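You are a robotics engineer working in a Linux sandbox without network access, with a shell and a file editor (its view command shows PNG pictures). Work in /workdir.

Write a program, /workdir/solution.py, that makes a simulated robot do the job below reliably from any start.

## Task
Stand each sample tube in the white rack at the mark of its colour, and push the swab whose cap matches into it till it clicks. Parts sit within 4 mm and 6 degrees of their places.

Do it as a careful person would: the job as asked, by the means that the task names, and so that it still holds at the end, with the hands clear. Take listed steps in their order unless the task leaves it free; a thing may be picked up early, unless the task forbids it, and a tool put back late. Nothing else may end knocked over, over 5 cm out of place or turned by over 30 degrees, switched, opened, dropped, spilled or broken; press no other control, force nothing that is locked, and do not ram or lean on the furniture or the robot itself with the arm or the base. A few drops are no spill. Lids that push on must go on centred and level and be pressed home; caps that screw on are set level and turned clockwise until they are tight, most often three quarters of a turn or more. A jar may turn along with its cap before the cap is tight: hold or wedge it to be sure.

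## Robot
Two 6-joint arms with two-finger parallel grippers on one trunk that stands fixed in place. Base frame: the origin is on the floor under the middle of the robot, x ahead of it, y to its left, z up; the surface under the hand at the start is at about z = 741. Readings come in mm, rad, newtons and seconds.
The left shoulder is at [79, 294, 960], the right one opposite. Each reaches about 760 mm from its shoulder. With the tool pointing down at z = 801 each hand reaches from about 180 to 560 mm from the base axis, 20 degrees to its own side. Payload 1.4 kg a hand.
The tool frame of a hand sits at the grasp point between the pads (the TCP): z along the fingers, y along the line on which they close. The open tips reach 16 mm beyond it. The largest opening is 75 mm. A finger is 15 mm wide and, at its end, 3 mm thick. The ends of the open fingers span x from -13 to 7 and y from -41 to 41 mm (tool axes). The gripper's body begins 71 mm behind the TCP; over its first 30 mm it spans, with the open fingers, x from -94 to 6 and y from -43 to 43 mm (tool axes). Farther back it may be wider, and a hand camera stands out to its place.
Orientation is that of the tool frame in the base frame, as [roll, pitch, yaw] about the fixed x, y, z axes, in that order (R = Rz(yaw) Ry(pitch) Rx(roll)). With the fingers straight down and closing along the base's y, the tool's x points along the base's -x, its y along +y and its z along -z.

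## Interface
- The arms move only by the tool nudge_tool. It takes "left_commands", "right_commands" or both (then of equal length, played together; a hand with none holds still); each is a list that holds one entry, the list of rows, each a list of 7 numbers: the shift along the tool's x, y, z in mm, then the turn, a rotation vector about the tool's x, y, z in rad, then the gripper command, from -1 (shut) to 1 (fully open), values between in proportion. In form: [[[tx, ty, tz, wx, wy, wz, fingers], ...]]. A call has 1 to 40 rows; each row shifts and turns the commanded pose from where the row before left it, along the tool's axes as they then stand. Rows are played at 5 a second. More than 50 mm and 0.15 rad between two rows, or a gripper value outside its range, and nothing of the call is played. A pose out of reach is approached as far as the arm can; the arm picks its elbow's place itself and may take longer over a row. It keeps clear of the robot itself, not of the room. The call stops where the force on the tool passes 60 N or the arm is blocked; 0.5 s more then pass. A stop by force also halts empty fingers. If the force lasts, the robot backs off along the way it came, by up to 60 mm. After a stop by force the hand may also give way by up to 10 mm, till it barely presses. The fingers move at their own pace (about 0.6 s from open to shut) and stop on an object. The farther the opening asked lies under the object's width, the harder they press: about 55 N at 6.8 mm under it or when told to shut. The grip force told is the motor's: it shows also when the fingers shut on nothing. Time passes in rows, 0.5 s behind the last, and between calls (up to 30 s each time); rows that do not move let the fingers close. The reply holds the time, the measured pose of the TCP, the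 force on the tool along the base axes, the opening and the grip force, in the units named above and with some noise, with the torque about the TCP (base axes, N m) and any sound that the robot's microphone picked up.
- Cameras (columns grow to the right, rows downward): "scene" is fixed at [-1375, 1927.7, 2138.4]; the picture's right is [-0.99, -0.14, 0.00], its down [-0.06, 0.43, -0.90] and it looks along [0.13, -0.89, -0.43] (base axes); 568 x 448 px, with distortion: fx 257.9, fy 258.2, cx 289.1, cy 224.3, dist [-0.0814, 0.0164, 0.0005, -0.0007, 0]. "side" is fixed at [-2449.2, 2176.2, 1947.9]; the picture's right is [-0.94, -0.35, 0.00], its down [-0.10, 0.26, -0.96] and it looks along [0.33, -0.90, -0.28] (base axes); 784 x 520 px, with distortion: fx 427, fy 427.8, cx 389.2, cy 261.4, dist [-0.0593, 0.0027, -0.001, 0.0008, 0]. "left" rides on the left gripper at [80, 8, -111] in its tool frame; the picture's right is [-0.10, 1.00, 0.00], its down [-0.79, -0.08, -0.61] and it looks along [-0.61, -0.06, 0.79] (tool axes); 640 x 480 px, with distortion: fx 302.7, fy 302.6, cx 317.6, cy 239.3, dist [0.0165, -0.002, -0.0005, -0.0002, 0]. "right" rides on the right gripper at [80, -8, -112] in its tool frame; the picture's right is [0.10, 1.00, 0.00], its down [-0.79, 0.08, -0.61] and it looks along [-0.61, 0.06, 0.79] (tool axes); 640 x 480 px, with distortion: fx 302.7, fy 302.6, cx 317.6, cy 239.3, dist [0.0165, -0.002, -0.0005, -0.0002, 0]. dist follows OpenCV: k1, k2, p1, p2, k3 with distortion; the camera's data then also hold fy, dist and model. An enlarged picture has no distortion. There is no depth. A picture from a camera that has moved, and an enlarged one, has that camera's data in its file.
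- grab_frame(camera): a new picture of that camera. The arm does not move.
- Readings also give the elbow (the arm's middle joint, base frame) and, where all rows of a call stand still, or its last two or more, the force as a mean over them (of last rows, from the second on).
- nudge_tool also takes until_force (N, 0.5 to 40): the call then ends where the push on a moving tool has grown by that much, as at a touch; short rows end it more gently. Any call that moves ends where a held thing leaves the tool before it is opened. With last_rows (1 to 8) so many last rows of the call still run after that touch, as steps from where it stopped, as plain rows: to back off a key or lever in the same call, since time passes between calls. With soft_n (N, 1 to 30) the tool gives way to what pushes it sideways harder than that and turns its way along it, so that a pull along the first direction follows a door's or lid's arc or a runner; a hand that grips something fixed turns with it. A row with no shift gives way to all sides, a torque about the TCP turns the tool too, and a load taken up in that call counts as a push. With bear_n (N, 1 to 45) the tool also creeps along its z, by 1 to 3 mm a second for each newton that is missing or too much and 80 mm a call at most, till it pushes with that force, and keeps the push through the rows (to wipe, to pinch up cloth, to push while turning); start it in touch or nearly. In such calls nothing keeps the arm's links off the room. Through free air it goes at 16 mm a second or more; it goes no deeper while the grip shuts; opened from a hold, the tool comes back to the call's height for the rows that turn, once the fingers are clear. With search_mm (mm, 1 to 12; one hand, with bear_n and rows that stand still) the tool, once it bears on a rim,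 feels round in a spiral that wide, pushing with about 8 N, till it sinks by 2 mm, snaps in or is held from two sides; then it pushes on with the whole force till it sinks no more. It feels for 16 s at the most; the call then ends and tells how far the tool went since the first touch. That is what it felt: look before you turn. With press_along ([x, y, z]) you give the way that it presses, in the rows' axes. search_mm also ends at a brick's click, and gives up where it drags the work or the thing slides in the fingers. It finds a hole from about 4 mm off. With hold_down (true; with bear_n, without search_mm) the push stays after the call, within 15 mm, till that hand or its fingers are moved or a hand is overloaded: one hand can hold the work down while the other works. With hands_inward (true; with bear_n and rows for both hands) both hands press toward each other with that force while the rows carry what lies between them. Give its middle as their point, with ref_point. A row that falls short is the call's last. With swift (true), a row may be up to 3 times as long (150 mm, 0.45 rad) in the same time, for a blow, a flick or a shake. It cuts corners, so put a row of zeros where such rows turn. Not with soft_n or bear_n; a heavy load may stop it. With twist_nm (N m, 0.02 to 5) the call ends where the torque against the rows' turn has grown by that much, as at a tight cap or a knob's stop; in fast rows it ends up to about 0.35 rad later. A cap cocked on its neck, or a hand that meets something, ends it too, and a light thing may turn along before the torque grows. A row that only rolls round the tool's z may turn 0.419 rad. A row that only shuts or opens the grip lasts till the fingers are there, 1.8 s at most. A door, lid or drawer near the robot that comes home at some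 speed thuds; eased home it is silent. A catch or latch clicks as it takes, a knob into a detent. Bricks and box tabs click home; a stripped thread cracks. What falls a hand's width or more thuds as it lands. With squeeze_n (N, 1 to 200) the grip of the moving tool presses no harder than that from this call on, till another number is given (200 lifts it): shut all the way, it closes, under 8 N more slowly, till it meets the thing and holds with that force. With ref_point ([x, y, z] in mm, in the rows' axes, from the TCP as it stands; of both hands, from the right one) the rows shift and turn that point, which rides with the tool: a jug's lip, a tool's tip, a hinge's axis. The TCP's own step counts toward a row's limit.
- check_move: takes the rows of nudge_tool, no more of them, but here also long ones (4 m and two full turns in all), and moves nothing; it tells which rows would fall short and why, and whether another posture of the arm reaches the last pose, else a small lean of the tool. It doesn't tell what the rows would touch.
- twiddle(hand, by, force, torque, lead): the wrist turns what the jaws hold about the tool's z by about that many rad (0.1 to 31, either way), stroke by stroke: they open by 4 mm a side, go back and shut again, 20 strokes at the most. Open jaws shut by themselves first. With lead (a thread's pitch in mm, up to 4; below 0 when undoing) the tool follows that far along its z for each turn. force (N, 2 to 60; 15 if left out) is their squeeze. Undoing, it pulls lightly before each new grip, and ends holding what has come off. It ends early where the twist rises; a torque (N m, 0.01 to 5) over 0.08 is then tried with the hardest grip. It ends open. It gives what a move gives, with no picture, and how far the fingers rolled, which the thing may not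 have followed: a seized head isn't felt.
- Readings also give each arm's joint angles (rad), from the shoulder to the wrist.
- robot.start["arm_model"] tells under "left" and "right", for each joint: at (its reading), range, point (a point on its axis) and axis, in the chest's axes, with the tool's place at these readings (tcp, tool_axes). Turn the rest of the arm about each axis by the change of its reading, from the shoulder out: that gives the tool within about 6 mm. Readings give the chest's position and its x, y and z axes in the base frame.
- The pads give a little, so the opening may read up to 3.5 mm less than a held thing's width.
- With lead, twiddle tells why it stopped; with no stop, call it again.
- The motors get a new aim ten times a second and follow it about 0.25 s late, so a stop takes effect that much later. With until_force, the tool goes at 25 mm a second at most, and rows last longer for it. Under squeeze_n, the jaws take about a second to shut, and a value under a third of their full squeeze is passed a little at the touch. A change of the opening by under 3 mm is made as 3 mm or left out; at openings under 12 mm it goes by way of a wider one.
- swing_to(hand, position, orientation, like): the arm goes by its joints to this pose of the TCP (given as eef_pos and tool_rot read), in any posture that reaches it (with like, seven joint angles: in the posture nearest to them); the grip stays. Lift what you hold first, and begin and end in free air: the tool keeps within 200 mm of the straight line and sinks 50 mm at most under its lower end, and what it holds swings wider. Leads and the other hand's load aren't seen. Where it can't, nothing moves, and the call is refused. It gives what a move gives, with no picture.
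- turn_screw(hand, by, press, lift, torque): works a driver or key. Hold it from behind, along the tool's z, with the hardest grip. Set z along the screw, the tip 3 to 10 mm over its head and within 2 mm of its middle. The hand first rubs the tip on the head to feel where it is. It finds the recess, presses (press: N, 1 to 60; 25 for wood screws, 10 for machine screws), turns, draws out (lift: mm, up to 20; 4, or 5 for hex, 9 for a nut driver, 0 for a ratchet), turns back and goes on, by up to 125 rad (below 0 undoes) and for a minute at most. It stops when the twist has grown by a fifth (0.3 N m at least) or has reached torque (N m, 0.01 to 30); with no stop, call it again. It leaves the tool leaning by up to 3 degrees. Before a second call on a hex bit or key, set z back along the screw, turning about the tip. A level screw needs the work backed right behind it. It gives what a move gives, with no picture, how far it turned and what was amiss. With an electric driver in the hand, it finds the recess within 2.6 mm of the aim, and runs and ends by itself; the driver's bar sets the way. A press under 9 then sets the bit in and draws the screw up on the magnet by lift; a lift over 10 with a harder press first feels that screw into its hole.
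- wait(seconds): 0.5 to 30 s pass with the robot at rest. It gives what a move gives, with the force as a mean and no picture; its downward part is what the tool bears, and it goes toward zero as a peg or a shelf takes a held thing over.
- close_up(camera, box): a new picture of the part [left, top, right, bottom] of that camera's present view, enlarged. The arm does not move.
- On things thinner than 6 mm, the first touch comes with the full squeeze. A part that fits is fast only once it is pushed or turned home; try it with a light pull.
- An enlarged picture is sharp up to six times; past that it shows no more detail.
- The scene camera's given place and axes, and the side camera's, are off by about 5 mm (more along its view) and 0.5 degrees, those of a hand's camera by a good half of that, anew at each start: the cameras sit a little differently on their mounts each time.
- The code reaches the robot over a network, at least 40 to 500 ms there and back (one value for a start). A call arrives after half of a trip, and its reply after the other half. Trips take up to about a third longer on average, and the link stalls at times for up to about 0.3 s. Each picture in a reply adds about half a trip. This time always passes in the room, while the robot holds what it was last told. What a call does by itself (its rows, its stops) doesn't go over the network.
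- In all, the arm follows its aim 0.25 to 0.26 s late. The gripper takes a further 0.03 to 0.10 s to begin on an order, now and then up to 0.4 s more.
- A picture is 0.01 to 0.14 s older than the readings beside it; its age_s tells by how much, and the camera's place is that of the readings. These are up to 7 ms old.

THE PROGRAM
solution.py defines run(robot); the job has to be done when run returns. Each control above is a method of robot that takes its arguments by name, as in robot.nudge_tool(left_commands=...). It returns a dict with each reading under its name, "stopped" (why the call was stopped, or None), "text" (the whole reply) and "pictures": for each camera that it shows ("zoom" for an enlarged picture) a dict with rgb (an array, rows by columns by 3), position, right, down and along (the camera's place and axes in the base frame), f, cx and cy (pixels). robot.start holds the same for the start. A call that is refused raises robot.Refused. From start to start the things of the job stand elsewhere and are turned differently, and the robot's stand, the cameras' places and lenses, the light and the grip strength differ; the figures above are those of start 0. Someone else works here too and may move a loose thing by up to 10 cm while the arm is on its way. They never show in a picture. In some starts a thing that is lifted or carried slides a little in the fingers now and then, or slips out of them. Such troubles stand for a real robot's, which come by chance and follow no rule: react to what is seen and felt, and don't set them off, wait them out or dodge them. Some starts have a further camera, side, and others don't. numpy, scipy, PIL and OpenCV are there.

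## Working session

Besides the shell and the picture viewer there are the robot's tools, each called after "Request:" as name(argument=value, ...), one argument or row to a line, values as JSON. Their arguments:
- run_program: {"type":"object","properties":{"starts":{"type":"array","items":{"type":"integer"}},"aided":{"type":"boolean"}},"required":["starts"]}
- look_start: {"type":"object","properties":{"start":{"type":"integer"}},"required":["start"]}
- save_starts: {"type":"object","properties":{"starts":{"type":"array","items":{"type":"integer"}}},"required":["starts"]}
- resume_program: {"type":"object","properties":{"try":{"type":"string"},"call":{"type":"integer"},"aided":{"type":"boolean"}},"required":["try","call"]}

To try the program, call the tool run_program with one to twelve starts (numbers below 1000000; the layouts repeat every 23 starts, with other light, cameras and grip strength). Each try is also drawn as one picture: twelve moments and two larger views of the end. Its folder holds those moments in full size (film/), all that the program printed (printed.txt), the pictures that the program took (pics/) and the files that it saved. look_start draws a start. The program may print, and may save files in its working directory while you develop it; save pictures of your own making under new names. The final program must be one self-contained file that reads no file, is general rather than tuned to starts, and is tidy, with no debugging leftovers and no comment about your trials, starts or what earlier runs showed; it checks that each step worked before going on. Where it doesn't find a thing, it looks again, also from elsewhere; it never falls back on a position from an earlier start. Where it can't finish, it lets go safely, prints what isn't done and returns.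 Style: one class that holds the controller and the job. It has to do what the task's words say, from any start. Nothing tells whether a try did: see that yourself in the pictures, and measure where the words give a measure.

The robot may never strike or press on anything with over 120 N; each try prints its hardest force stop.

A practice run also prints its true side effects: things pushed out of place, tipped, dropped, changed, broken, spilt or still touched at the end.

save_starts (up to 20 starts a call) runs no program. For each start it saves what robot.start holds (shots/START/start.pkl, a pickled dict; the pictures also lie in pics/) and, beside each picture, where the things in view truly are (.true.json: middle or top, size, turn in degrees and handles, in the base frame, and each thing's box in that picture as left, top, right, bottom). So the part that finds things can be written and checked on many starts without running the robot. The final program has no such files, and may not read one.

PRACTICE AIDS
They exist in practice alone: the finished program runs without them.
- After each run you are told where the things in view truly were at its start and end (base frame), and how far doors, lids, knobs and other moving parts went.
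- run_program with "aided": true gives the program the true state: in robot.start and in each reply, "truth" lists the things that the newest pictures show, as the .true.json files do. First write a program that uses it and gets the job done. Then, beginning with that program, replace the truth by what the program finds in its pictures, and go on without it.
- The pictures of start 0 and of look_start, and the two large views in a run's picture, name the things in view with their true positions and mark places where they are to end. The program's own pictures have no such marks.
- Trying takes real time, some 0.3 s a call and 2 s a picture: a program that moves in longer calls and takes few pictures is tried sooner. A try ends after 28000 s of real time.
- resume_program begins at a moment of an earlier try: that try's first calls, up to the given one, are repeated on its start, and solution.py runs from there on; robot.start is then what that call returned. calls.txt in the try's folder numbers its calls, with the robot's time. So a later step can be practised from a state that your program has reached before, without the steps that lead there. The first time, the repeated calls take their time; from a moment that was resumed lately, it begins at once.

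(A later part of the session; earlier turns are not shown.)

```bash
cd /workdir && cat src/b_vision.py src/c_know.py
```

```text
# ---------------------------------------------------------------- outlines
# An outline is an array with a row for each sample of an edge that shows from the eye:
# its point, the edge's direction, a direction out of the surface that it bounds, and its kind.

def segment(start, end, out, kind, count):
    start, end = np.array(start, float), np.array(end, float)
    share = (np.arange(count)[:, None] + 0.75) / (count + 0.5)
    return np.c_[start + share * (end - start), np.tile(np.r_[unit(end - start), out, kind], (count, 1))]


def flanks(eye, top, bottom, kind, count):
    """Both sides of a cone or cylinder between two (radius, height) pairs."""
    sides = []
    for sign in (-1, 1):
        angle = np.arctan2(eye[1], eye[0]) + sign * np.arccos(min(1, top[0] / np.hypot(*eye[:2])))
        out = np.array([np.cos(angle), np.sin(angle), 0])
        sides.append(segment(top[0] * out + top[1] * UP, bottom[0] * out + bottom[1] * UP, out, kind, count))
    return np.vstack(sides)


def ring(eye, radius, height, out, kind, angles=np.linspace(-1, 1, 7)):
    """An arc of a circle, at angles from its nearest point; out is 1 where the surface lies below it, else -1."""
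    angle = np.arctan2(eye[1], eye[0]) + np.asarray(angles)
    cos, sin, zero = np.cos(angle), np.sin(angle), 0 * angle
    return np.c_[radius * cos, radius * sin, zero + height, -sin, cos, zero, zero, zero, zero + out, zero + kind]


def end(eye, circles, out, kind, count=7):
    """The rim that bounds a rounded end, out of its (radius, height) circles; out is 1 at the top."""
    rise = (eye[2] - circles[0][1]) / np.hypot(*eye[:2])
    radius, height = max(circles, key=lambda circle: circle[0] * abs(rise) + circle[1] * out)
    return ring(eye, radius, height, out, kind, np.linspace(-1, 1, count) * (count - 1) / 6 + np.pi * (rise * out > 0))


def tube_outline(eye, colour, free):
    """A tube's band and label, with the rim of one in a hole and the foot of a free one."""
    kind, band = COLOURS.index(colour), TUBE_RADIUS + 0.05
    edges = [flanks(eye, (band, -6.2), (band, -28), kind, 7), flanks(eye, (8.5, -32), (8.5, -52), ANY, 4),
             ring(eye, band, -6.2, 1, kind), ring(eye, band, -28, -1, kind)]
    if not free:
        return np.vstack(edges + [ring(eye, 8.4, 0, 1, ANY, np.pi + np.linspace(-1.4, 1.4, 11))])
    return np.vstack(edges + [ring(eye, band, -51.9, -1, ANY), flanks(eye, (8.42, -53), (8.42, -87), ANY, 6),
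                              end(eye, [(8.35, -88.1), (6.5, -TUBE_LENGTH)], -1, ANY)])


def swab_outline(eye, colour, free):
    """A swab's cap; of a free one, which no hole hides, also the plug, the stick and the bud."""
    kind, flange = COLOURS.index(colour), 8.64
    edges = [flanks(eye, (CAP_RADIUS, -1.5), (CAP_RADIUS, -17), kind, 6),
             flanks(eye, (flange, -21.3), (flange, -CAP_HEIGHT), kind, 3),
             end(eye, [(CAP_RADIUS, -1.1), (6.53, 0)], 1, ANY, 5)]
    if not free:
        return np.vstack(edges + [ring(eye, flange, -CAP_HEIGHT, -1, kind, np.linspace(-1.2, 1.2, 9))])
    return np.vstack(edges + [ring(eye, flange, -CAP_HEIGHT, -1, kind, (-1.2, -1, -0.8, 0.8, 1, 1.2)),
                              end(eye, [(5.25, -30.6), (3.6, -PLUG_END)], -1, kind, 5),
                              flanks(eye, (1.27, -42), (1.27, -85), ANY, 5), ring(eye, 1.3, -88, 1, PALE, (-0.2, 0, 0.2)),
                              flanks(eye, (2.65, -94), (2.65, -99), ANY, 3), end(eye, [(1.4, -SWAB_LENGTH)], -1, ANY, 3)])


def finger_outline(opening):
    """The ends of both fingers as their own camera sees them, in the tool's frame."""
    edges = []
    for side in (-1, 1):
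        y, out = side * opening / 2, np.array([0., side, 0.])
        edges += [segment((-7.4, y, 14), (-19.8, y, 0), -out, DARK, 6),
                  segment((4.9, y + side * 3.45, 14), (5.9, y + side * 5.45, -2), out, DARK, 6),
                  segment((5.1, y + side * 0.4, 16), (5.1, y + side * 1.8, 16), UP, DARK, 3)]
    return np.vstack(edges)


def rack_outline(eye, order):
    """The marks on the rack's top and front. Its origin is on the middle hole, x to its back."""
    edges = []
    for slot, colour in enumerate(order):
        y, kind = (slot - 2) * HOLE_PITCH, COLOURS.index(colour)
        faces = [((-15, y, 0.2), (-27, y, 0.2), 2), ((-30.2, y, -3.7), (-30.2, y, -18.2), 0)]
        for first, second, normal in faces:
            first, second, side = np.array(first), np.array(second), np.array([0, 14., 0])
            if unit(eye - first)[normal] * (normal - 1) > 0.2:
                across = unit(second - first)
                edges += [segment(first - side, first + side, -across, kind, 6),
                          segment(second - side, second + side, across, kind, 6),
                          segment(first - side, second - side, -unit(side), kind, 4),
                          segment(first + side, second + side, unit(side), kind, 4)]
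    return np.vstack(edges + [np.zeros((0, 10))])


# ---------------------------------------------------------------- pictures

def pixels(view, points):
    """Where points of the base frame show in a view."""
    local = carry(inverse(view.camera), points)
    x = local[..., :2] / np.maximum(local[..., 2:], 1.)
    r2, (k1, k2, p1, p2) = np.minimum((x * x).sum(-1, keepdims=True), 3), view.dist[:4]
    x = x * (1 + k1 * r2 + k2 * r2 * r2 + 2 * x @ [[p2], [p1]]) + r2 * [p2, p1]
    return x * view.focal + view.centre


def on_level(view, pixel, height):
    """The point at this height that shows at a pixel."""
    aim = (pixel - view.centre) / view.focal
    for _ in range(3):
        aim = aim + (pixel - pixels(view, carry(view.camera, 100 * np.r_[aim, 1]))) / view.focal
    ray = view.camera[:3, :3] @ np.r_[aim, 1]
    return view.camera[:3, 3] + ray * (height - view.camera[2, 3]) / min(ray[2], -0.05)


def crossing(first, pixel, second, other):
    """The point between the rays of two views' pixels where they pass closest, and their distance there."""
    eyes = np.array([first.camera[:3, 3], second.camera[:3, 3]])
    rays = unit([on_level(first, pixel, 0), on_level(second, other, 0)] - eyes)
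    points = eyes + rays * np.linalg.lstsq(rays.T * [1, -1], eyes[1] - eyes[0], rcond=None)[0][:, None]
    return points.mean(0), np.linalg.norm(points[0] - points[1])


def in_sight(view, points):
    """Which points lie in the picture and not behind the hand's own gripper."""
    pixel, size = pixels(view, points), view.image.shape[1::-1]
    eye, local = carry(inverse(view.tool), view.camera[:3, 3]), carry(inverse(view.tool), points)
    _, y, z = (eye + (local - eye) * eye[0] / np.maximum(eye[0] - local[:, :1], 1)).T
    aside, back = np.abs(y) - view.opening / 2, 18 - z
    finger = (back > 0) & (aside > -1.5 - 0.06 * view.opening) & (aside < 6 + 0.3 * back + 0.5 * np.maximum(back - 25, 0))
    hidden = (local[:, 0] < 4) & (finger | (z < -50)) & view.masked
    return ~hidden & (pixel > 4).all(1) & (pixel < np.subtract(size, 5)).all(1)


def likeness(rgb, kind):
    """How well, from 0 to 1, the pixels match a colour. The warm ones have to stand out from wood."""
    hue, saturation, value = cv2.split(cv2.cvtColor(rgb / 255, cv2.COLOR_RGB2HSV))
    if kind == DARK:
        return np.clip((0.42 - value) * 8, 0, 1) * np.clip((0.1 - saturation * value) * 25, 0, 1)
    width, least = (14, 0.55) if HUES[COLOURS[kind]] < 90 else (30, 0.25)
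    off = (hue - HUES[COLOURS[kind]] + 180) % 360 - 180
    return np.exp(-(off / width) ** 2) * np.clip((saturation - least) * 10, 0, 1) * np.clip(value * 20 - 1, 0, 1)


def patches(view, colour):
    """The middle and the area in pixels of each patch of a colour."""
    mask = likeness(cv2.GaussianBlur(view.image, (0, 0), 0.7), COLOURS.index(colour)) > 0.4
    mask = cv2.morphologyEx(mask.astype(np.uint8), cv2.MORPH_OPEN, np.ones((2, 2), np.uint8))
    _, _, stats, middles = cv2.connectedComponentsWithStats(mask, connectivity=4)
    return [(middle - 0.5, area) for middle, area in zip(middles[1:], stats[1:, 4]) if area >= 15]


def find_edges(view, pixel, normal, kind, reach):
    """The offset of the best edge within reach along each normal, and its strength."""
    step = 0.5 * view.zoom ** 0.5
    count = int(reach.max() / step) + 7
    offsets = np.arange(-count, count + 1) * step
    spots = pixel[:, None] + offsets[:, None] * normal[:, None]
    along = (normal[:, ::-1] * [-1, 1])[:, None] * view.zoom ** 0.5
    profile = sum(cv2.remap(view.image, np.float32(spots + side * along), None, cv2.INTER_LINEAR,
                            borderMode=cv2.BORDER_REPLICATE) for side in (-1, 0, 1)) / 3
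    profile = cv2.GaussianBlur(profile, (5, 1), 1.)
    change, offsets = profile[:, 6:-4] - profile[:, 4:-6], offsets[5:-5]
    size = np.linalg.norm(change, axis=2)
    score = size.copy()
    for index in np.unique(kind[kind < PALE]):
        like = likeness(profile[kind == index], index)
        score[kind == index] *= like[:, :-10] * (1 - 0.85 * like[:, 10:])
    score[kind == PALE] = np.maximum(-1.5 * change[kind == PALE, :, 2], 0)
    score *= np.abs(offsets) <= reach[:, None] + step
    nearness = 1 / (1 + (offsets / reach[:, None]) ** 2 * np.where(kind == ANY, 3, 0.5)[:, None])
    rows = np.arange(len(pixel))[:, None]
    best = np.clip((score * nearness).argmax(1), 2, len(offsets) - 3)[:, None]
    peak = np.clip(best - 2 + size[rows, best + np.arange(-2, 3)].argmax(1)[:, None], 1, len(offsets) - 2)
    before, at, after = size[rows, peak + np.arange(-1, 2)].T
    fine = np.clip((before - after) / np.minimum(2 * (before - 2 * at + after), -1e-6), -1, 1)
    return offsets[peak[:, 0]] + step * fine, score[rows, best][:, 0]


def rack_guesses(view, height):
    """Each row of five differently coloured marks, as a rack's pose and its order of colours."""
    spots = [(colour, on_level(view, middle, height)) for colour in COLOURS
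             for middle, area in patches(view, colour) if area < 4000]
    guesses = {}
    for (first, a), (last, b) in permutations(spots, 2):
        step = (b - a) / 4
        if first != last and 0.82 < np.linalg.norm(step) / HOLE_PITCH < 1.2 and np.cross(a, step)[2] > 0:
            near = [min(spots, key=lambda spot: np.linalg.norm(spot[1] - a - slot * step)) for slot in range(5)]
            order = tuple(colour for colour, _ in near)
            if len(set(order)) == 5 and all(np.linalg.norm(near[slot][1] - a - slot * step) < 9 for slot in range(5)):
                back, eye = np.cross(unit(step), UP), view.camera[:3, 3]
                middle = eye + ((a + b) / 2 - eye) * HOLE_PITCH / np.linalg.norm(step)
                guesses[tuple(np.round(middle / 6))] = frame(middle + 21 * back, np.c_[back, unit(step), UP]), order
    return list(guesses.values())


def fit(view, outline, scale, prior, covariance, start=None, reaches=(6, 4, 2.5, 1.5, 1, 0.8)):
    """Fit an outline's pose to a view, looking for its edges within ever fewer mm.

    A seventh unknown takes up how far blur carries all edges outward.
    Gives the pose, its covariance, the number and share of edges in sight that agree with it, and a score.
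    """
    pose, stiffness = prior if start is None else start, block_diag(np.linalg.inv(covariance), 0.25 ** -2)
    for reach in reaches:
        edges = outline(carry(inverse(pose), view.camera[:3, 3]) / scale)
        edges = edges[in_sight(view, carry(pose, scale * edges[:, :3]))]
        if len(edges) < 8:
            return SimpleNamespace(pose=prior, covariance=covariance, count=0, share=0., score=-99.)
        points, kind = carry(pose, scale * edges[:, :3]), edges[:, 9].astype(int)
        pixel = pixels(view, points)
        slope = np.stack([pixels(view, points + 0.1 * axis) - pixel for axis in np.eye(3)], 2) / 0.1
        tangent, out = (np.einsum('nij,nj->ni', slope, edges[:, i:i + 3] @ pose[:3, :3].T) for i in (3, 6))
        normal = unit(tangent[:, ::-1] * [-1, 1])
        normal *= np.where((normal * out).sum(1) < 0, -1, 1)[:, None]
        slope = np.einsum('ni,nij->nj', normal, slope)
        span = np.maximum(reach * np.linalg.norm(slope, axis=1), 1.5)
        offset, strength = find_edges(view, pixel, normal, kind, span)
        jacobian = np.c_[slope, np.cross(points - pose[:3, 3], slope), np.ones(len(slope))]
        found = strength > 3.5
        trust = found * np.minimum(strength / 10, 1) * ((kind < ANY) | (reach < 3)) / (0.4 ** 2 * view.zoom)
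        step, pull = np.zeros(7), stiffness[:, :6] @ twist_to(pose, prior)
        for narrowing in (1, 0.6, 0.35, 0.35):
            weight = trust / (1 + ((offset - jacobian @ step) / (narrowing * span)) ** 2) ** 2
            information = jacobian.T @ (jacobian * weight[:, None]) + stiffness
            step = np.linalg.solve(information, jacobian.T @ (weight * offset) + pull)
        pose = twisted(pose, step[:6])
    agree = found & (np.abs(offset - jacobian @ step) < 0.7 * view.zoom ** 0.5)
    global LAST; LAST = dict(kind=kind, agree=agree, miss=offset - jacobian @ step, bias=step[6], edges=edges, found=found, px=np.linalg.norm(slope, axis=1))  #D
    return SimpleNamespace(pose=pose, covariance=np.linalg.inv(information)[:6, :6], count=agree.sum(),
                           share=agree.mean(), score=agree.sum() - 0.7 * (~agree).sum())

# ---------------------------------------------------------------- the controller and the job

class Job:
    def __init__(self, robot):
        self.robot, self.reply = robot, robot.start
        # What the rack's pictures calibrate: the scale, the rack's x, y, z and yaw, both arms' errors.
        self.state = np.r_[1., 450, 0, 781, 0, np.zeros(48)]
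        self.doubt = np.diag(np.r_[0.05, 100, 100, 10, 0.5, ARM_ERRORS, ARM_ERRORS] ** 2)
        self.order, self.clicked = None, False
        self.arms = [self.make_arm(name, index) for index, name in enumerate(('left', 'right'))]
        self.items = {(kind, colour): SimpleNamespace(kind=kind, colour=colour, name=f'{colour} {kind}',
                                                      pose=None, holder=None, last=None, missed=[], seated=False,
                                                      clicked=False, **vars(KINDS[kind]))
                      for kind in KINDS for colour in COLOURS}

    def make_arm(self, name, index):
        model, chest = self.reply['arm_model'][name], np.array(self.reply['chest position'])
        zero, limits, points, axes = (np.array(model[key])[JOINTS] for key in ('at', 'range', 'point', 'axis'))
        home = frame(model['tcp'] + chest, Rotation.from_matrix(np.transpose(model['tool_axes'])).as_matrix())
        arm = SimpleNamespace(name=name, side=1 - 2 * index, zero=zero, limits=limits, points=points + chest,
                              axes=unit(axes), home=home, errors=slice(5 + 24 * index, 29 + 24 * index),
                              opening=75., held=None, grip=None, source=None, parked=False, calibrated=False)
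        picture = self.reply['pictures'][name]
        arm.command = arm.seen_from = self.reading(arm)
        arm.focal = picture['f']
        arm.told_mount = arm.mount = inverse(arm.command) @ self.told_camera(picture)
        return arm

    # ------------------------------------------------------------ where the hands and the rack are

    @property
    def scale(self):
        return self.state[0]

    @property
    def rack(self):
        return frame(self.state[1:4], turn(UP * self.state[4]))

    @property
    def table(self):
        return self.state[3] - RACK_HEIGHT * self.scale

    def hole(self, colour):
        return carry(self.rack, [0, (self.order.index(colour) - 2) * HOLE_PITCH * self.scale, 0])

    def reading(self, arm):
        rotation = Rotation.from_euler('xyz', self.reply[f'{arm.name}_tool_rot']).as_matrix()
        return frame(self.reply[f'{arm.name}_eef_pos'], rotation)

    def angles(self, arm):
        return np.array(self.reply[f'{arm.name}_joint angles'])[JOINTS]

    def width(self, arm):
        return self.reply[f'{arm.name}_gripper_width']

    @staticmethod
    def told_camera(picture):
        axes = np.transpose([picture['right'], picture['down'], picture['along']])
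        return frame(picture['position'], Rotation.from_matrix(axes).as_matrix())

    @staticmethod
    def error_map(arm, angles):
        """The tool's twist off its reading for each of the arm's errors."""
        pose, jacobian = forward(arm, angles)
        return np.c_[jacobian, np.eye(6), np.kron(np.eye(2), pose[:3, :3]), np.eye(6)]

    def correction(self, arm, angles):
        return self.error_map(arm, angles) @ self.state[arm.errors]

    def tool(self, arm):
        """Where the tool truly is."""
        return twisted(self.reading(arm), self.correction(arm, self.angles(arm)))

    def as_read(self, arm, pose, angles, margin=0.):
        """The reading and the joint angles with which the tool truly has a pose, and whether it reaches."""
        for _ in range(2):
            reading = twisted(pose, -self.correction(arm, angles))
            angles, reached = solve(arm, reading, angles, margin)
        return twisted(pose, -self.correction(arm, angles)), angles, reached

    # ------------------------------------------------------------ seeing

    def make_view(self, arm, picture):
        view = SimpleNamespace(
            arm=arm, image=np.float32(picture['rgb']), zoom=picture['f'] / arm.focal, masked=True,
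            focal=np.array([picture['f'], picture.get('fy', picture['f'])]),
            centre=np.array([picture['cx'], picture['cy']]), dist=np.array(picture.get('dist', np.zeros(5))),
            reading=self.told_camera(picture) @ inverse(arm.told_mount), angles=self.angles(arm), opening=self.width(arm))
        return self.place(view)

    def place(self, view):
        """Give a view the best known pose of its camera."""
        view.tool = twisted(view.reading, self.correction(view.arm, view.angles))
        view.camera = view.tool @ view.arm.mount
        return view

    def calibrate_mount(self, arm, views):
        """Find from the fingertips in the pictures where the camera truly sits on the hand."""
        shifts = []
        for view in views:
            view.masked = False
            found = fit(self.place(view), lambda eye: finger_outline(view.opening), 1, view.tool, spread(4, 0.1),
                        reaches=(9, 6, 4, 2.5, 1.5, 1))
            view.masked = True
            if found.share > 0.72:
                shifts.append((inverse(view.tool) @ found.pose)[:3, 3])
        if shifts:
            arm.mount = shifted(arm.mount, -np.median(shifts, axis=0))
        return bool(shifts)

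    def calibrate(self, view, guess=None):
        """Fit the rack to a view and learn from it, in a Kalman step. Tells whether it showed."""
        arm, moved = view.arm, twist_to(view.arm.seen_from, view.reading)
        fade = np.ones(len(self.state))
        fade[arm.errors][18:] = np.exp(-np.linalg.norm(moved[:3]) / 200 - np.linalg.norm(moved[3:]) - 0.02)
        self.state *= fade
        self.doubt = self.doubt * np.outer(fade, fade)
        self.doubt[arm.errors, arm.errors] += np.diag((1 - fade[arm.errors] ** 2) * ARM_ERRORS ** 2)
        arm.seen_from, rack = view.reading, self.rack
        self.place(view)
        effect, lever = np.zeros((6, len(self.state))), np.eye(6)
        lever[:3, 3:] = -skew(rack[:3, 3] - view.tool[:3, 3])
        effect[:3, 0] = (view.camera[:3, 3] - rack[:3, 3]) / self.scale
        effect[[0, 1, 2, 5], [1, 2, 3, 4]] = 1
        effect[:, arm.errors] = -lever @ self.error_map(arm, view.angles)
        expected = effect @ self.doubt @ effect.T
        found = fit(view, partial(rack_outline, order=self.order), self.scale, rack, expected, guess)
        if found.count < 30 or found.share < 0.4:
            return False
        gain = self.doubt @ effect.T @ np.linalg.inv(expected)
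        self.state += gain @ twist_to(rack, found.pose)
        self.doubt -= gain @ (expected - found.covariance) @ gain.T
        self.place(view)
        return True

    def best_rack(self, view):
        """The row of marks in a view that fits the rack best: its count of edges, pose and order."""
        best = 0, None, None
        for pose, order in rack_guesses(self.place(view), self.state[3]):
            found = fit(view, partial(rack_outline, order=order), self.scale, pose, spread(15, 3))
            if found.share > 0.6 and found.count > best[0] and self.order in (None, order):
                best = found.count, found.pose, order
        return best

    def find_rack(self, views):
        """Find the rack in the views, without knowing where it will show, and calibrate from them."""
        for view in sorted(views, key=lambda view: -self.best_rack(view)[0]):
            count, pose, order = self.best_rack(view)
            if count >= 90 and self.order is None:
                self.order = order
                self.state[[1, 2, 4]] = *pose[:2, 3], np.arctan2(pose[1, 0], pose[0, 0])
            if self.order and count and self.calibrate(view, pose):
                view.arm.calibrated = True

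    def fit_item(self, view, item, pose, covariance, free=False, **options):
        outline = partial(tube_outline if item.kind == 'tube' else swab_outline, colour=item.colour, free=free)
        return fit(view, outline, self.scale, pose, covariance, **options)

    def sized(self, view, spot, area):
        """Whether a patch of so many pixels has about the size of a band or a cap at this spot on the table."""
        size = area * (carry(inverse(view.camera), spot)[2] / view.focal[0] / self.scale) ** 2
        return 120 < size < 1100 and np.hypot(*spot[:2]) < 850 and -6 < spot[2] - self.table < 130

    def stored_guesses(self, item, views):
        """Fits of the item, standing in its holder, to each patch of its colour."""
        for view in views:
            for middle, area in patches(self.place(view), item.colour):
                spot = on_level(view, middle, self.table + (item.stored - item.middle) * self.scale)
                if self.sized(view, spot, area):
                    guess = frame(spot + UP * item.middle * self.scale)
                    yield self.fit_item(view, item, guess, spread([6, 6, 2], 1), reaches=(6, 3, 1.5, 1))

    def stray_guesses(self, item, views):
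        """Fits of the item, standing, leaning or lying, to each patch that the newest view shares with another."""
        newest, spots = views[-1], []
        for other in views[:-1]:
            for (a, area), (b, other_area) in product(patches(newest, item.colour), patches(other, item.colour)):
                spot, gap = crossing(newest, a, other, b)
                if (gap < 8 and self.sized(newest, spot, area) and self.sized(other, spot, other_area)
                        and all(np.linalg.norm(spot - known) > 10 for known, _ in spots)):
                    spots.append((spot, newest if area > other_area else other))
        for spot, view in spots:
            height = spot[2] - self.table - item.radius * self.scale
            steep = np.arcsin(np.clip(height / (item.length - item.middle) / self.scale, 0, 1))
            rises = [0.] if height < 7 else [0., steep, 0.5 * steep, np.pi / 2]
            spot = spot - UP * height * (height < 7)
            guesses = [frame(spot, turn(UP * yaw) @ turn([0, np.pi / 2 - rise, 0])) @ frame(UP * item.middle * self.scale)
                       for rise in rises for yaw in np.arange(0, 2 * np.pi, 0.26 / (np.cos(rise) + 0.01))]
            yield max((self.fit_item(view, item, guess, spread([4, 4, 2], [3, 3, 10]), not upright(guess), reaches=(5, 2.5, 1.5, 1))
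                       for guess in guesses), key=lambda found: found.score)

    def evidence(self, item, pose, views):
        """How strongly the views speak for a pose of an item; less so where a close look has missed it."""
        if any(other is not item and other.pose is not None and other.colour == item.colour
               and np.linalg.norm((other.pose - pose)[:3, 3]) < 20 for other in self.items.values()):
            return 0.
        fits = [self.fit_item(view, item, pose, spread([3, 3, 1.5], 1 if upright(pose) else 2), not upright(pose), reaches=(4, 2, 1))
                for view in views]
        misses = sum(np.linalg.norm(pose[:3, 3] - place) < 15 for place in item.missed)
        return sum(found.count * max(found.share - 0.5, 0) for found in fits) / (1 + misses)

    def locate(self, item, views, guesses, least):
        """Give an item the pose of the guess that the views bear out best. Tells whether one is good enough."""
        rated = [(self.evidence(item, guess.pose, views), guess.pose) for guess in guesses if guess.share > 0.5]
        evidence, pose = max(rated, key=lambda pair: pair[0], default=(0, None))
        note('store', item.name, round(evidence), pose is not None and (pose[:3, 3], pose[:3, 2]), len(rated))  #D
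        if evidence > least:
            item.pose = frame(pose[:3, 3]) if upright(pose) else pose
        return evidence > least
```

```bash
cd /workdir && cat devtail.py build.sh stats.py show.py ed.py mkexp.py off.py; ls runs | tail -12
```

```text
# ---- development wrapper
import pickle as _pickle, traceback as _traceback
np.set_printoptions(precision=2, suppress=True, linewidth=200)
_LOG, _NOTES, _OUT, _JOB = [], [], [], []
def note(*words, quiet=False, view=None, item=None, pose=None, free=None):
    if words[0] == 'reply':
        if not words[1] and not words[2]: return
    t = _JOB[0].reply['time_s'] if _JOB else 0
    line = f'[{len(_LOG) - 1} {t:.0f}s] ' + ' '.join(str(w) for w in words)
    _OUT.append(line)
    if view is not None: _NOTES.append(dict(call=len(_LOG) - 1, tag=words[0], kind=item.kind, colour=item.colour, pose=pose, free=free, camera=view.camera, tool=view.tool, scale=_JOB[0].scale, rack=_JOB[0].rack, order=_JOB[0].order, opening=view.opening))
class _Proxy:
    def __init__(s, robot): s.r = robot; s.start = robot.start; s.Refused = robot.Refused; s.rec('start', {}, robot.start)
    def rec(s, name, kw, o):
        d = {k: v for k, v in o.items() if k != 'pictures'}
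        d['pictures'] = {c: {a: (cv2.imencode('.jpg', b[:, :, ::-1], [cv2.IMWRITE_JPEG_QUALITY, 98, cv2.IMWRITE_JPEG_SAMPLING_FACTOR, cv2.IMWRITE_JPEG_SAMPLING_FACTOR_444])[1] if a == 'rgb' else b) for a, b in p.items()} for c, p in (o.get('pictures') or {}).items() if c not in ('scene', 'side')}
        _LOG.append((name, kw, d))
    def __getattr__(s, name):
        def call(**kw):
            o = getattr(s.r, name)(**kw); s.rec(name, kw, o); return o
        return call
def run(robot):
    try:
        _JOB.append(Job(_Proxy(robot))); _JOB[0].run()
    except Exception:
        _OUT.append(_traceback.format_exc()); print(_traceback.format_exc()[-400:])
    finally:
        _pickle.dump(_LOG, open('log.pkl', 'wb')); _pickle.dump(_NOTES, open('notes.pkl', 'wb')); open('notes.txt', 'w').write('\n'.join(_OUT) + '\n')
        print('done:', sum(i.seated and (i.kind == 'tube' or i.clicked) for i in _JOB[0].items.values()), [l[:50] for l in _OUT if 'LOST' in l or 'TROUBLE' in l][:6])
#!/bin/bash
cd /workdir
if [ "$1" = final ]; then cat src/*.py | grep -v '#D$' > solution.py; else cat src/*.py devtail.py > solution.py; fi
python -m py_compile solution.py && wc -l solution.py
import sys,glob,re,numpy as np
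def vecs(l): return [np.array([float(x) for x in m.replace(',',' ').split()]) for m in re.findall(r'\[([-\d\., ]+)\]',l)]
for d in sorted(sum((glob.glob(f'runs/{a}*') for a in sys.argv[1:]),[])):
    T=open(d+'/notes.txt').read().split('\n'); tilts=[]; F=[]; low=[]; slides=[]; last=None; moved=[]; heard=[]; first=False; bad=0; dips=[]
    for l in T:
        w=l.split()
        if len(w)<3: continue
        c=w[0][1:]
        if w[2]=='PICK': tilts.append(w[5][0]+w[6]); last=None; first=True
        if w[2]=='p' and w[-1]=='True': F.append(w[3])
        if w[2]=='settle' and w[3]=='5': bad+=1
        if w[2]=='dip': dips.append(round(float(np.hypot(*vecs(l)[0][:2])),1))
        if w[2]=='grip':
            v=vecs(l); g=np.r_[v[0],v[1][0]]
            if float(w[6])<0.62: low.append(f'g{c}:{w[6]}')
            if last is not None and (np.linalg.norm((g-last)[:3])>3.5 or abs(g-last)[3]>5): slides.append(f'{c}:{np.linalg.norm((g-last)[:3]):.0f}mm/{(g-last)[3]:.0f}d')
            last=g
        if w[2]=='sight':
            if 0<float(w[6])<0.55: low.append(f's{c}:{w[6]}')
            if first and np.linalg.norm(vecs(l)[0])>9: moved.append(f'{c}:{np.linalg.norm(vecs(l)[0]):.0f}')
            first=False
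        if w[2]=='reply' and 'snap' not in l and 'as much as was asked' not in l: heard.append(l[:110])
    ev=[int(l.split()[5]) for l in T if ' store ' in l][:10]
    print(d[5:],' '.join(tilts),'| F',','.join(F),'| ev',min(ev,default=0),'| dip',max(dips,default=0),'| unsettled',bad)
    for k,v in (('low',low),('slide',slides),('moved',moved),('reply',heard)):
        if v: print('    ',k,len(v),*v[:8])
import sys
exec(open('off.py').read())
def getview(L,call):
    n,kw,o=L[call]
    c,pic=list(o['pictures'].items())[0]
    h=kw.get('camera',c)
    f0=L[0][2]['pictures'][h]['f'] if h in L[0][2]['pictures'] else 303
    return SimpleNamespace(image=np.float32(decode(pic)),focal=np.array([pic['f'],pic.get('fy',pic['f'])]),centre=np.array([pic['cx'],pic['cy']]),dist=np.array(pic.get('dist',np.zeros(5)),float),zoom=pic['f']/f0,masked=True,hand=h,camera=campose(pic))
def show(run,calls,crop=None,k=1,cols=3,out='tmp/s.png',plain=False,gain=1):
    L=pickle.load(open(f'runs/{run}/log.pkl','rb')); N=pickle.load(open(f'runs/{run}/notes.pkl','rb'))
    ims=[]
    for call in calls:
        v=getview(L,call); im=cv2.resize(np.uint8(np.clip(v.image[:,:,::-1]*gain,0,255)),None,fx=k,fy=k,interpolation=cv2.INTER_CUBIC if k>=1 else cv2.INTER_AREA)
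        for n in N:
            if n['call']==call and not plain:
                v.camera,v.tool,v.opening=n['camera'],n['tool'],n['opening']
                ol=partial(tube_outline if n['kind']=='tube' else swab_outline,colour=n['colour'],free=n['free'])
                im=draw(v,ol,n['scale'],n['pose'],im,k=k,col=(255,255,0) if n['tag']=='grip' else (0,255,255))
        if crop: im=im[int(crop[1]*k):int(crop[3]*k),int(crop[0]*k):int(crop[2]*k)].copy()
        cv2.putText(im,str(call),(4,16),0,.55,(255,255,255),2); ims.append(im)
    while len(ims)%cols: ims.append(0*ims[0])
    h=max(i.shape[0] for i in ims); w=max(i.shape[1] for i in ims)
    ims=[cv2.copyMakeBorder(i,0,h-i.shape[0],0,w-i.shape[1],0) for i in ims]
    cv2.imwrite(out,np.vstack([np.hstack(ims[i:i+cols]) for i in range(0,len(ims),cols)]))
if __name__=='__main__':
    kw=eval('dict(%s)'%(sys.argv[3] if len(sys.argv)>3 else ''))
    show(sys.argv[1],eval(sys.argv[2]),**kw)
def sub(f,a,b):
    f='src/'+F[f]; s=open(f).read(); assert s.count(a)==1,(f,a,s.count(a)); open(f,'w').write(s.replace(a,b))
def between(f,a,b,new):
    f='src/'+F[f]; s=open(f).read(); i=s.index(a); j=s.index(b,i) if b else len(s); open(f,'w').write(s[:i]+new+s[j:])
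import os
F={n[0]:n for n in os.listdir('src') if n.endswith('.py')}
import sys,pickle,glob,base64,zlib
run,exp=sys.argv[1:3]
L=pickle.load(open(f'runs/{run}/log.pkl','rb')); s=dict(L[0][2]); s['pictures']={c:{k:v for k,v in p.items() if k!='rgb'} for c,p in s['pictures'].items()}
blob=base64.b64encode(zlib.compress(pickle.dumps(s))).decode()
src=''.join(open(f).read() for f in sorted(glob.glob('src/*.py')))+open('devtail.py').read()
src+=f'''
import base64 as _b,zlib as _z
_S=_pickle.loads(_z.decompress(_b.b64decode({blob!r})))
{open(exp).read()}
def run(robot):
    try:
        job=Job(SimpleNamespace(start=_S)); job.robot=_Proxy(robot); job.reply=robot.start; _JOB.append(job)
        for a in job.arms: a.command=job.reading(a); a.opening=job.width(a) if job.reply[a.name+'_finger_force']<5 else 0.
        experiment(job)
    except Exception:
        print(_traceback.format_exc()[-600:])
    finally:
        _pickle.dump(_LOG, open('log.pkl', 'wb')); _pickle.dump(_NOTES, open('notes.pkl', 'wb')); open('notes.txt', 'w').write('\\n'.join(_OUT) + '\\n')
'''
open('solution.py','w').write(src)
import pickle, sys, time
from mont import mont
import glob
exec(compile(''.join(open(f).read() for f in sorted(glob.glob('src/*.py'))),'all.py','exec'))
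np.set_printoptions(precision=2, suppress=True, linewidth=170)
def readpose(o,h): return frame(o[h+'_eef_pos'],Rotation.from_euler('xyz',o[h+'_tool_rot']).as_matrix())
def campose(pic): return frame(pic['position'],Rotation.from_matrix(np.transpose([pic['right'],pic['down'],pic['along']])).as_matrix())
def decode(pic):
    rgb=pic['rgb']
    return cv2.imdecode(rgb,1)[:,:,::-1] if rgb.ndim<3 else rgb
def loadv(run):
    L=pickle.load(open(f'runs/{run}/log.pkl','rb')); out=[]; last=None; mount={}
    for i,(n,kw,o) in enumerate(L):
        if 'left_eef_pos' in o: last=o
        for c,pic in o['pictures'].items():
            if c in('scene','side'): continue
            h=kw.get('camera',c)
            if i==0: mount[h]=inverse(readpose(o,h))@campose(pic); f0=pic['f']
            v=SimpleNamespace(image=np.float32(decode(pic)),focal=np.array([pic['f'],pic.get('fy',pic['f'])]),centre=np.array([pic['cx'],pic['cy']]),dist=np.array(pic.get('dist',np.zeros(5)),float),
               camera=campose(pic),zoom=max(1,pic['f']/f0) if c=='zoom' else 1,opening=last[h+'_gripper_width'],masked=True,hand=h,call=i,o=last)
            v.tool=v.camera@inverse(mount[h]); out.append(v)
    return L,out
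def draw(v,outline,scale,pose,im=None,col=(255,255,0),k=1):
    if im is None: im=cv2.resize(np.uint8(v.image[:,:,::-1]),None,fx=k,fy=k,interpolation=cv2.INTER_CUBIC)
    e=outline(carry(inverse(pose),v.camera[:3,3])/scale); P=carry(pose,scale*e[:,:3])
    for u,ok in zip(pixels(v,P),in_sight(v,P)):
        cv2.circle(im,tuple(np.round(((u+.5)*k-.5)*16).astype(int).tolist()),16,col if ok else (0,0,255),-1,cv2.LINE_AA,4)
    return im
def build(*parts):
    exec(''.join(open(f'src/{p}.py').read() for p in parts),globals())
def replay(run):
    L=pickle.load(open(f'runs/{run}/log.pkl','rb'))
    for n,kw,o in L:
        for c,p in o['pictures'].items(): p['rgb']=decode(p) if c not in('scene','side') else None
    return L
def note(*a,**k): pass
013_start48
013_start49
013_start51
013_start52
013_start53
013_start54
014_start55
014_start56
014_start57
014_start69
014_start70
014_start71
```

```bash
cd /workdir && grep -n -E "snap|PRESS| p |plug|PICK" runs/014_start69/notes.txt | cut -c1-170 | head -120
```

```text
13:[24 40s] PICK yellow tube left 25 False -13
35:[49 84s] PICK blue tube left 25 False -16
58:[73 125s] PICK purple tube left 25 False -14
76:[92 158s] PICK red tube left 25 False -7
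98:[115 197s] PICK green tube left 25 False -11
119:[137 232s] PICK blue swab right 25 False 13
151:[168 282s] plug [ 2.18  0.38 -0.09] [ 0.04 -0.12] [-0.2, -0.2, 3.5]
153:[171 286s] PICK red swab right 43 False 50
186:[201 338s] plug [-1.19 -0.33  3.59] [2.63 0.98] [0.5, 0.8, 2.2]
188:[204 342s] PICK green swab right 31 False 17
232:[239 396s] plug [1.35 0.36 0.56] [-0.69 -0.02] [0.3, 0.0, 2.2]
234:[242 400s] PICK purple swab right 25 False 9
263:[269 441s] reply ['heard: snap'] None
266:[270 443s] plug [ 1.18  0.72 -1.27] [-0.18 -1.03] [-1.7, 0.0, 3.9]
268:[273 447s] PICK yellow swab right 37 False 34
306:[305 498s] plug [1.25 1.14 0.98] [-4.24 -3.44] [-2.2, -1.0, 1.5]
308:[308 503s] PRESS blue swab left 10 -37
315:[317 519s] reply ['heard: snap'] None
317:[318 522s] p 5 -1.8999999999999773 [-3.31, 2.48, 10.85] False
318:[319 523s] p 10 -2.8999999999999773 [0.18, -0.23, 18.41] False
319:[320 525s] p 15 -3.8999999999999773 [-2.13, 1.93, 20.5] False
320:[321 526s] p 20 -6.199999999999932 [-0.75, 0.83, 26.09] False
321:[322 527s] p 25 -9.399999999999977 [-1.14, 0.88, 27.67] False
322:[323 528s] p 30 -11.5 [1.32, -0.98, 30.91] False
323:[324 529s] p 35 -12.299999999999955 [-0.2, -0.44, 35.3] False
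324:[325 530s] p 40 -13.299999999999955 [0.98, -1.21, 41.08] False
325:[326 532s] p 45 -14.599999999999909 [1.28, -1.63, 46.24] False
326:[327 533s] p 50 -15.299999999999955 [4.4, -3.75, 52.64] False
327:[328 534s] p 55 -16.399999999999977 [-5.31, 4.34, 53.07] False
329:[329 535s] p 60 -4.7999999999999545 None False
330:[330 537s] PRESS blue swab left 10 -37
342:[341 551s] p 5 -1.3999999999999773 [2.52, -2.85, 11.67] False
343:[342 553s] p 10 -2.6000000000000227 [0.42, -0.81, 15.68] False
344:[343 554s] p 15 -3.800000000000068 [-0.56, 0.3, 20.15] False
345:[344 555s] p 20 -5.2000000000000455 [-1.66, 0.79, 23.44] False
346:[345 556s] p 25 -7.0 [1.47, -1.45, 27.81] False
347:[346 557s] p 30 -10.700000000000045 [1.9, -1.52, 28.4] False
348:[347 558s] p 35 -12.300000000000068 [-0.33, 0.34, 32.42] False
349:[348 560s] p 40 -13.300000000000068 [-0.48, 0.42, 37.74] False
350:[349 561s] p 45 -14.300000000000068 [1.35, -0.66, 45.04] False
351:[350 562s] p 50 -15.100000000000023 [-0.03, 0.3, 47.52] False
352:[351 563s] p 55 -16.399999999999977 [-3.88, 3.29, 50.64] False
354:[352 564s] p 60 -3.5 [7.65, -4.83, 59.99] False
355:[353 566s] PRESS blue swab left 10 -37
365:[362 577s] p 5 -1.5 [4.17, -2.89, 9.36] False
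366:[363 579s] p 10 -2.8999999999999773 [-3.55, 2.61, 10.63] False
367:[364 580s] p 15 -3.8999999999999773 [-2.36, 1.6, 16.36] False
368:[365 581s] p 20 -4.899999999999977 [-0.26, 0.03, 22.36] False
369:[366 582s] p 25 -6.899999999999977 [0.45, -0.3, 25.6] False
370:[367 583s] p 30 -9.799999999999955 [1.85, -1.73, 28.46] False
371:[368 584s] p 35 -12.299999999999955 [3.13, -2.1, 31.73] False
372:[369 586s] p 40 -13.5 [0.53, -0.55, 36.23] False
373:[370 587s] p 45 -14.399999999999977 [2.85, -2.28, 42.48] False
374:[371 588s] p 50 -15.699999999999932 [-3.26, 2.13, 44.69] False
375:[372 589s] p 55 -16.199999999999932 [8.43, -7.02, 55.37] False
377:[373 590s] p 60 -4.099999999999909 [5.86, -5.68, 58.15] False
378:[374 592s] PRESS green swab left 10 -32
385:[381 599s] reply ['heard: snap'] None
390:[385 607s] p 5 -1.3000000000000682 [-2.21, 1.2, 6.28] False
391:[386 608s] p 10 -2.300000000000068 [-0.23, 0.02, 13.06] False
392:[387 609s] p 15 -3.1000000000000227 [1.32, -1.03, 19.42] False
393:[388 610s] p 20 -4.2000000000000455 [-0.68, 0.63, 22.44] False
394:[389 612s] p 25 -7.0 [0.24, -0.46, 26.92] False
395:[390 613s] p 30 -9.800000000000068 [2.08, -1.45, 28.26] False
396:[391 614s] p 35 -11.300000000000068 [0.79, -0.1, 29.96] False
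397:[392 615s] p 40 -12.5 [-0.18, 0.18, 35.2] False
398:[393 616s] p 45 -13.100000000000023 [2.74, -1.66, 41.84] False
399:[394 617s] p 50 -14.100000000000023 [-2.24, 1.8, 45.31] False
400:[395 618s] p 55 -14.899999999999977 [5.47, -3.09, 53.58] False
401:[396 620s] p 60 -15.899999999999977 [-1.68, 1.35, 54.93] False
402:[398 624s] PRESS green swab left 10 -32
413:[408 636s] p 5 -1.3000000000000682 [-1.31, 1.16, 13.17] False
414:[409 638s] p 10 -2.300000000000068 [1.33, -0.72, 20.09] False
415:[410 639s] p 15 -3.2000000000000455 [-0.74, 0.42, 22.75] False
416:[411 640s] p 20 -5.5 [-0.41, 0.55, 26.1] False
417:[412 641s] p 25 -9.200000000000045 [1.65, -0.71, 28.5] False
418:[413 642s] p 30 -10.300000000000068 [2.95, -1.9, 32.95] False
419:[414 643s] p 35 -11.600000000000023 [-1.25, 0.94, 35.61] False
420:[415 644s] p 40 -12.200000000000045 [1.06, -0.77, 41.4] False
421:[416 646s] p 45 -13.200000000000045 [-2.91, 2.23, 44.83] False
422:[417 647s] p 50 -14.100000000000023 [1.1, -0.26, 52.39] False
423:[418 648s] p 55 -14.899999999999977 [1.22, -0.28, 56.37] False
425:[419 649s] p 60 -2.6000000000000227 None False
426:[420 651s] PRESS green swab left 10 -32
437:[430 664s] p 5 -1.3999999999999773 [-2.73, 2.03, 9.29] False
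438:[431 665s] p 10 -2.2000000000000455 [2.11, -0.82, 18.37] False
439:[432 666s] p 15 -3.300000000000068 [-1.12, 1.19, 21.19] False
440:[433 667s] p 20 -5.399999999999977 [-0.19, 0.06, 25.19] False
441:[434 668s] p 25 -7.600000000000023 [1.39, -0.49, 28.3] False
442:[435 670s] p 30 -10.700000000000045 [0.05, 0.22, 29.91] False
443:[436 671s] p 35 -11.800000000000068 [2.6, -0.81, 35.88] False
444:[437 672s] p 40 -12.700000000000045 [0.14, 0.53, 40.28] False
445:[438 673s] p 45 -13.399999999999977 [2.22, -0.59, 45.95] False
446:[439 674s] p 50 -14.5 [0.97, 0.04, 50.98] False
447:[440 675s] p 55 -15.300000000000068 [0.14, 0.4, 55.9] False
449:[441 676s] p 60 -4.399999999999977 [2.08, -0.57, 58.61] False
450:[442 678s] PRESS yellow swab left 10 -27
459:[451 688s] reply ['heard: snap'] None
460:[451 689s] p 5 -2.3999999999999773 [-4.56, 2.47, 5.43] True
461:[453 692s] PRESS red swab left 10 -21
469:[461 700s] reply ['heard: snap'] None
471:[462 703s] p 5 -0.8000000000000682 [1.66, -0.88, 8.81] False
472:[463 704s] p 10 -1.7000000000000455 [2.62, -1.3, 15.13] False
473:[464 706s] p 15 -2.6000000000000227 [0.74, -0.42, 18.73] False
474:[465 707s] p 20 -4.100000000000023 [-0.35, -0.2, 22.72] False
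475:[466 708s] p 25 -5.399999999999977 [1.42, -1.03, 27.12] False
476:[467 709s] p 30 -8.200000000000045 [1.76, -0.53, 28.09] False
477:[468 710s] p 35 -10.0 [2.67, -1.55, 30.74] False
478:[469 711s] p 40 -10.899999999999977 [2.9, -1.52, 36.49] False
479:[470 713s] p 45 -11.800000000000068 [3.78, -1.46, 42.08] False
480:[471 714s] p 50 -12.5 [5.43, -2.36, 48.3] False
481:[472 715s] p 55 -13.100000000000023 [1.97, -1.15, 50.25] False
482:[473 716s] p 60 -14.200000000000045 [-1.73, 0.52, 54.92] False
483:[475 720s] PRESS red swab left 10 -21
491:[482 728s] p 5 -1.1999999999999318 [2.49, -0.71, 15.31] False
492:[483 729s] p 10 -2.199999999999932 [-2.61, 1.55, 17.75] False
493:[484 730s] p 15 -2.7999999999999545 [-0.9, 0.69, 23.76] False
494:[485 731s] p 20 -5.5 [-1.0, 0.04, 26.87] False
495:[486 733s] p 25 -7.399999999999977 [1.25, -0.42, 28.43] False
496:[487 734s] p 30 -9.399999999999977 [2.16, -0.3, 31.61] False
```

```bash
cd /workdir && awk '{n=substr($1,2)+0} n>=262 && n<=420' runs/014_start57/notes.txt | grep -v -E "settle|head pan" | cut -c1-200 | head -90
```

```text
[262 447s] grip purple swab 20 1.0 1 [-3.49  0.25 -2.68] lean [24.5  -0.09] w 14.7
[262 447s] sight purple tube 32 0.68 [-0.93  1.14  2.61] [ 423.17 -101.66  830.33] [0.34 1.03]
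[262 447s] plug [ 2.88  0.58 -1.29] [-0.42 -0.49] [-1.3, -0.1, 6.6]
[265 451s] sight purple swab 32 1.0 [-0.09 -0.41  0.84] [ 424.04 -103.34  851.79] [0.43 0.27]
[265 451s] PICK yellow swab right 25 False 14
[268 455s] sight yellow swab 30 0.94 [ 5.17  3.45 -1.63] [ 425.5  -201.56  841.05] [-0.62 -0.2 ]
[272 462s] sight yellow swab 29 0.91 [-0.23  0.5  -1.13] [ 425.27 -201.06  839.92] [-0.06  0.39]
[276 471s] grip yellow swab 44 1.0 1 [-3.14  0.39 -2.1 ] lean [24.04  0.72] w 14.7
[278 476s] TROUBLE finish yellow swab True
[278 476s] LOST yellow swab 0.0
[286 491s] store yellow swab 2 (array([371.24, -83.97, 744.48]), array([-0.19,  0.98, -0.05])) 2
[289 496s] store yellow swab 13 (array([417.71,  27.31, 808.2 ]), array([-0.72,  0.6 ,  0.35])) 3
[294 506s] store yellow swab 45 (array([ 373.93, -112.27,  745.95]), array([ 0.12, -0.99, -0.04])) 2
[294 506s] PICK yellow swab right 90 (array([330.  , -70.  , 745.13]), array([-0.17,  0.98,  0.  ])) 0
[297 514s] sight yellow swab 36 0.77 [1.47 1.17 0.04] [ 375.4  -111.1   745.99] [  8.24 -56.42]
[300 520s] TROUBLE at grasp yellow swab
[301 523s] TROUBLE no plan yellow swab
[307 534s] store yellow swab 19 (array([ 374.25, -109.66,  745.25]), array([ 0.13, -0.99, -0.05])) 2
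[307 534s] TROUBLE no plan yellow swab
[313 542s] store yellow swab 14 (array([ 375.37, -112.5 ,  746.3 ]), array([ 0.11, -0.99, -0.04])) 2
[316 546s] store yellow swab 18 (array([ 375.68, -112.27,  745.71]), array([ 0.12, -0.99, -0.04])) 3
[316 546s] TROUBLE no plan yellow swab
[322 554s] store yellow swab 10 (array([ 374.58, -111.84,  745.93]), array([ 0.07, -1.  , -0.03])) 2
[325 558s] store yellow swab 13 (array([ 374.43, -111.2 ,  745.87]), array([ 0.02, -1.  ,  0.05])) 3
[328 563s] store yellow swab 6 (array([405.42,   7.11, 843.84]), array([-0.,  0.,  1.])) 3
[331 569s] store yellow swab 20 (array([ 375.41, -111.61,  745.36]), array([ 0.12, -0.99, -0.04])) 7
[331 569s] TROUBLE no plan yellow swab
[337 579s] store yellow swab 8 (array([ 373.54, -110.92,  745.85]), array([ 0.16, -0.98, -0.1 ])) 2
[340 583s] store yellow swab 12 (array([ 374.93, -111.55,  745.63]), array([ 0.13, -0.99, -0.05])) 4
[343 588s] store yellow swab 10 (array([418.31,  12.67, 809.02]), array([-0.46, -0.79,  0.4 ])) 3
[346 594s] store yellow swab 16 (array([ 373.65, -110.54,  745.51]), array([ 0.12, -0.99, -0.04])) 6
[346 594s] TROUBLE no plan yellow swab
[352 604s] store yellow swab 6 (array([ 374.  , -110.89,  745.25]), array([ 0.12, -0.99, -0.03])) 2
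[355 608s] store yellow swab 11 (array([ 373.78, -111.1 ,  745.7 ]), array([ 0.12, -0.99, -0.03])) 3
[358 613s] store yellow swab 8 (array([416.49,   9.18, 812.35]), array([-0.45, -0.8 ,  0.4 ])) 3
[361 619s] store yellow swab 14 (array([ 373.94, -110.97,  745.38]), array([ 0.12, -0.99, -0.03])) 6
[361 619s] TROUBLE no plan yellow swab
[367 629s] store yellow swab 6 (array([ 374.47, -109.05,  743.73]), array([ 0.16, -0.99,  0.  ])) 2
[370 633s] store yellow swab 8 (array([ 368.56, -114.26,  754.46]), array([ 0.1 , -0.99, -0.  ])) 4
[373 638s] store yellow swab 6 (array([404.65,   6.88, 843.47]), array([-0.,  0.,  1.])) 3
[376 644s] store yellow swab 11 (array([403.07,  11.86, 820.11]), array([-0.85, -0.3 ,  0.42])) 7
[379 650s] store yellow swab 8 (array([401.15,  -0.25, 843.31]), array([-0., -0.,  1.])) 1
[384 659s] store yellow swab 12 (array([ 372.96, -110.24,  745.73]), array([ 0.12, -0.99, -0.04])) 2
[384 659s] TROUBLE no plan yellow swab
[392 673s] store yellow swab 5 (array([ 373.88, -110.96,  744.33]), array([ 0.13, -0.99, -0.05])) 2
[395 677s] store yellow swab 8 (array([ 373.37, -111.37,  745.27]), array([ 0.12, -0.99, -0.04])) 3
[398 682s] store yellow swab 5 (array([404.34,   6.27, 843.11]), array([-0.,  0.,  1.])) 3
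[401 688s] store yellow swab 10 (array([373.12, -36.45, 846.07]), array([-0.45, -0.54,  0.71])) 8
[404 694s] store yellow swab 8 (array([400.32,  -1.33, 843.12]), array([-0.01,  0.  ,  1.  ])) 2
[409 702s] store yellow swab 11 (array([ 373.64, -111.15,  744.77]), array([ 0.12, -0.99, -0.05])) 3
[409 702s] TROUBLE no plan yellow swab
[417 716s] store yellow swab 4 (array([ 372.65, -111.24,  744.7 ]), array([ 0.03, -1.  ,  0.02])) 2
[420 720s] store yellow swab 7 (array([ 369.9 , -114.5 ,  751.44]), array([ 0.1 , -0.99, -0.01])) 3
```

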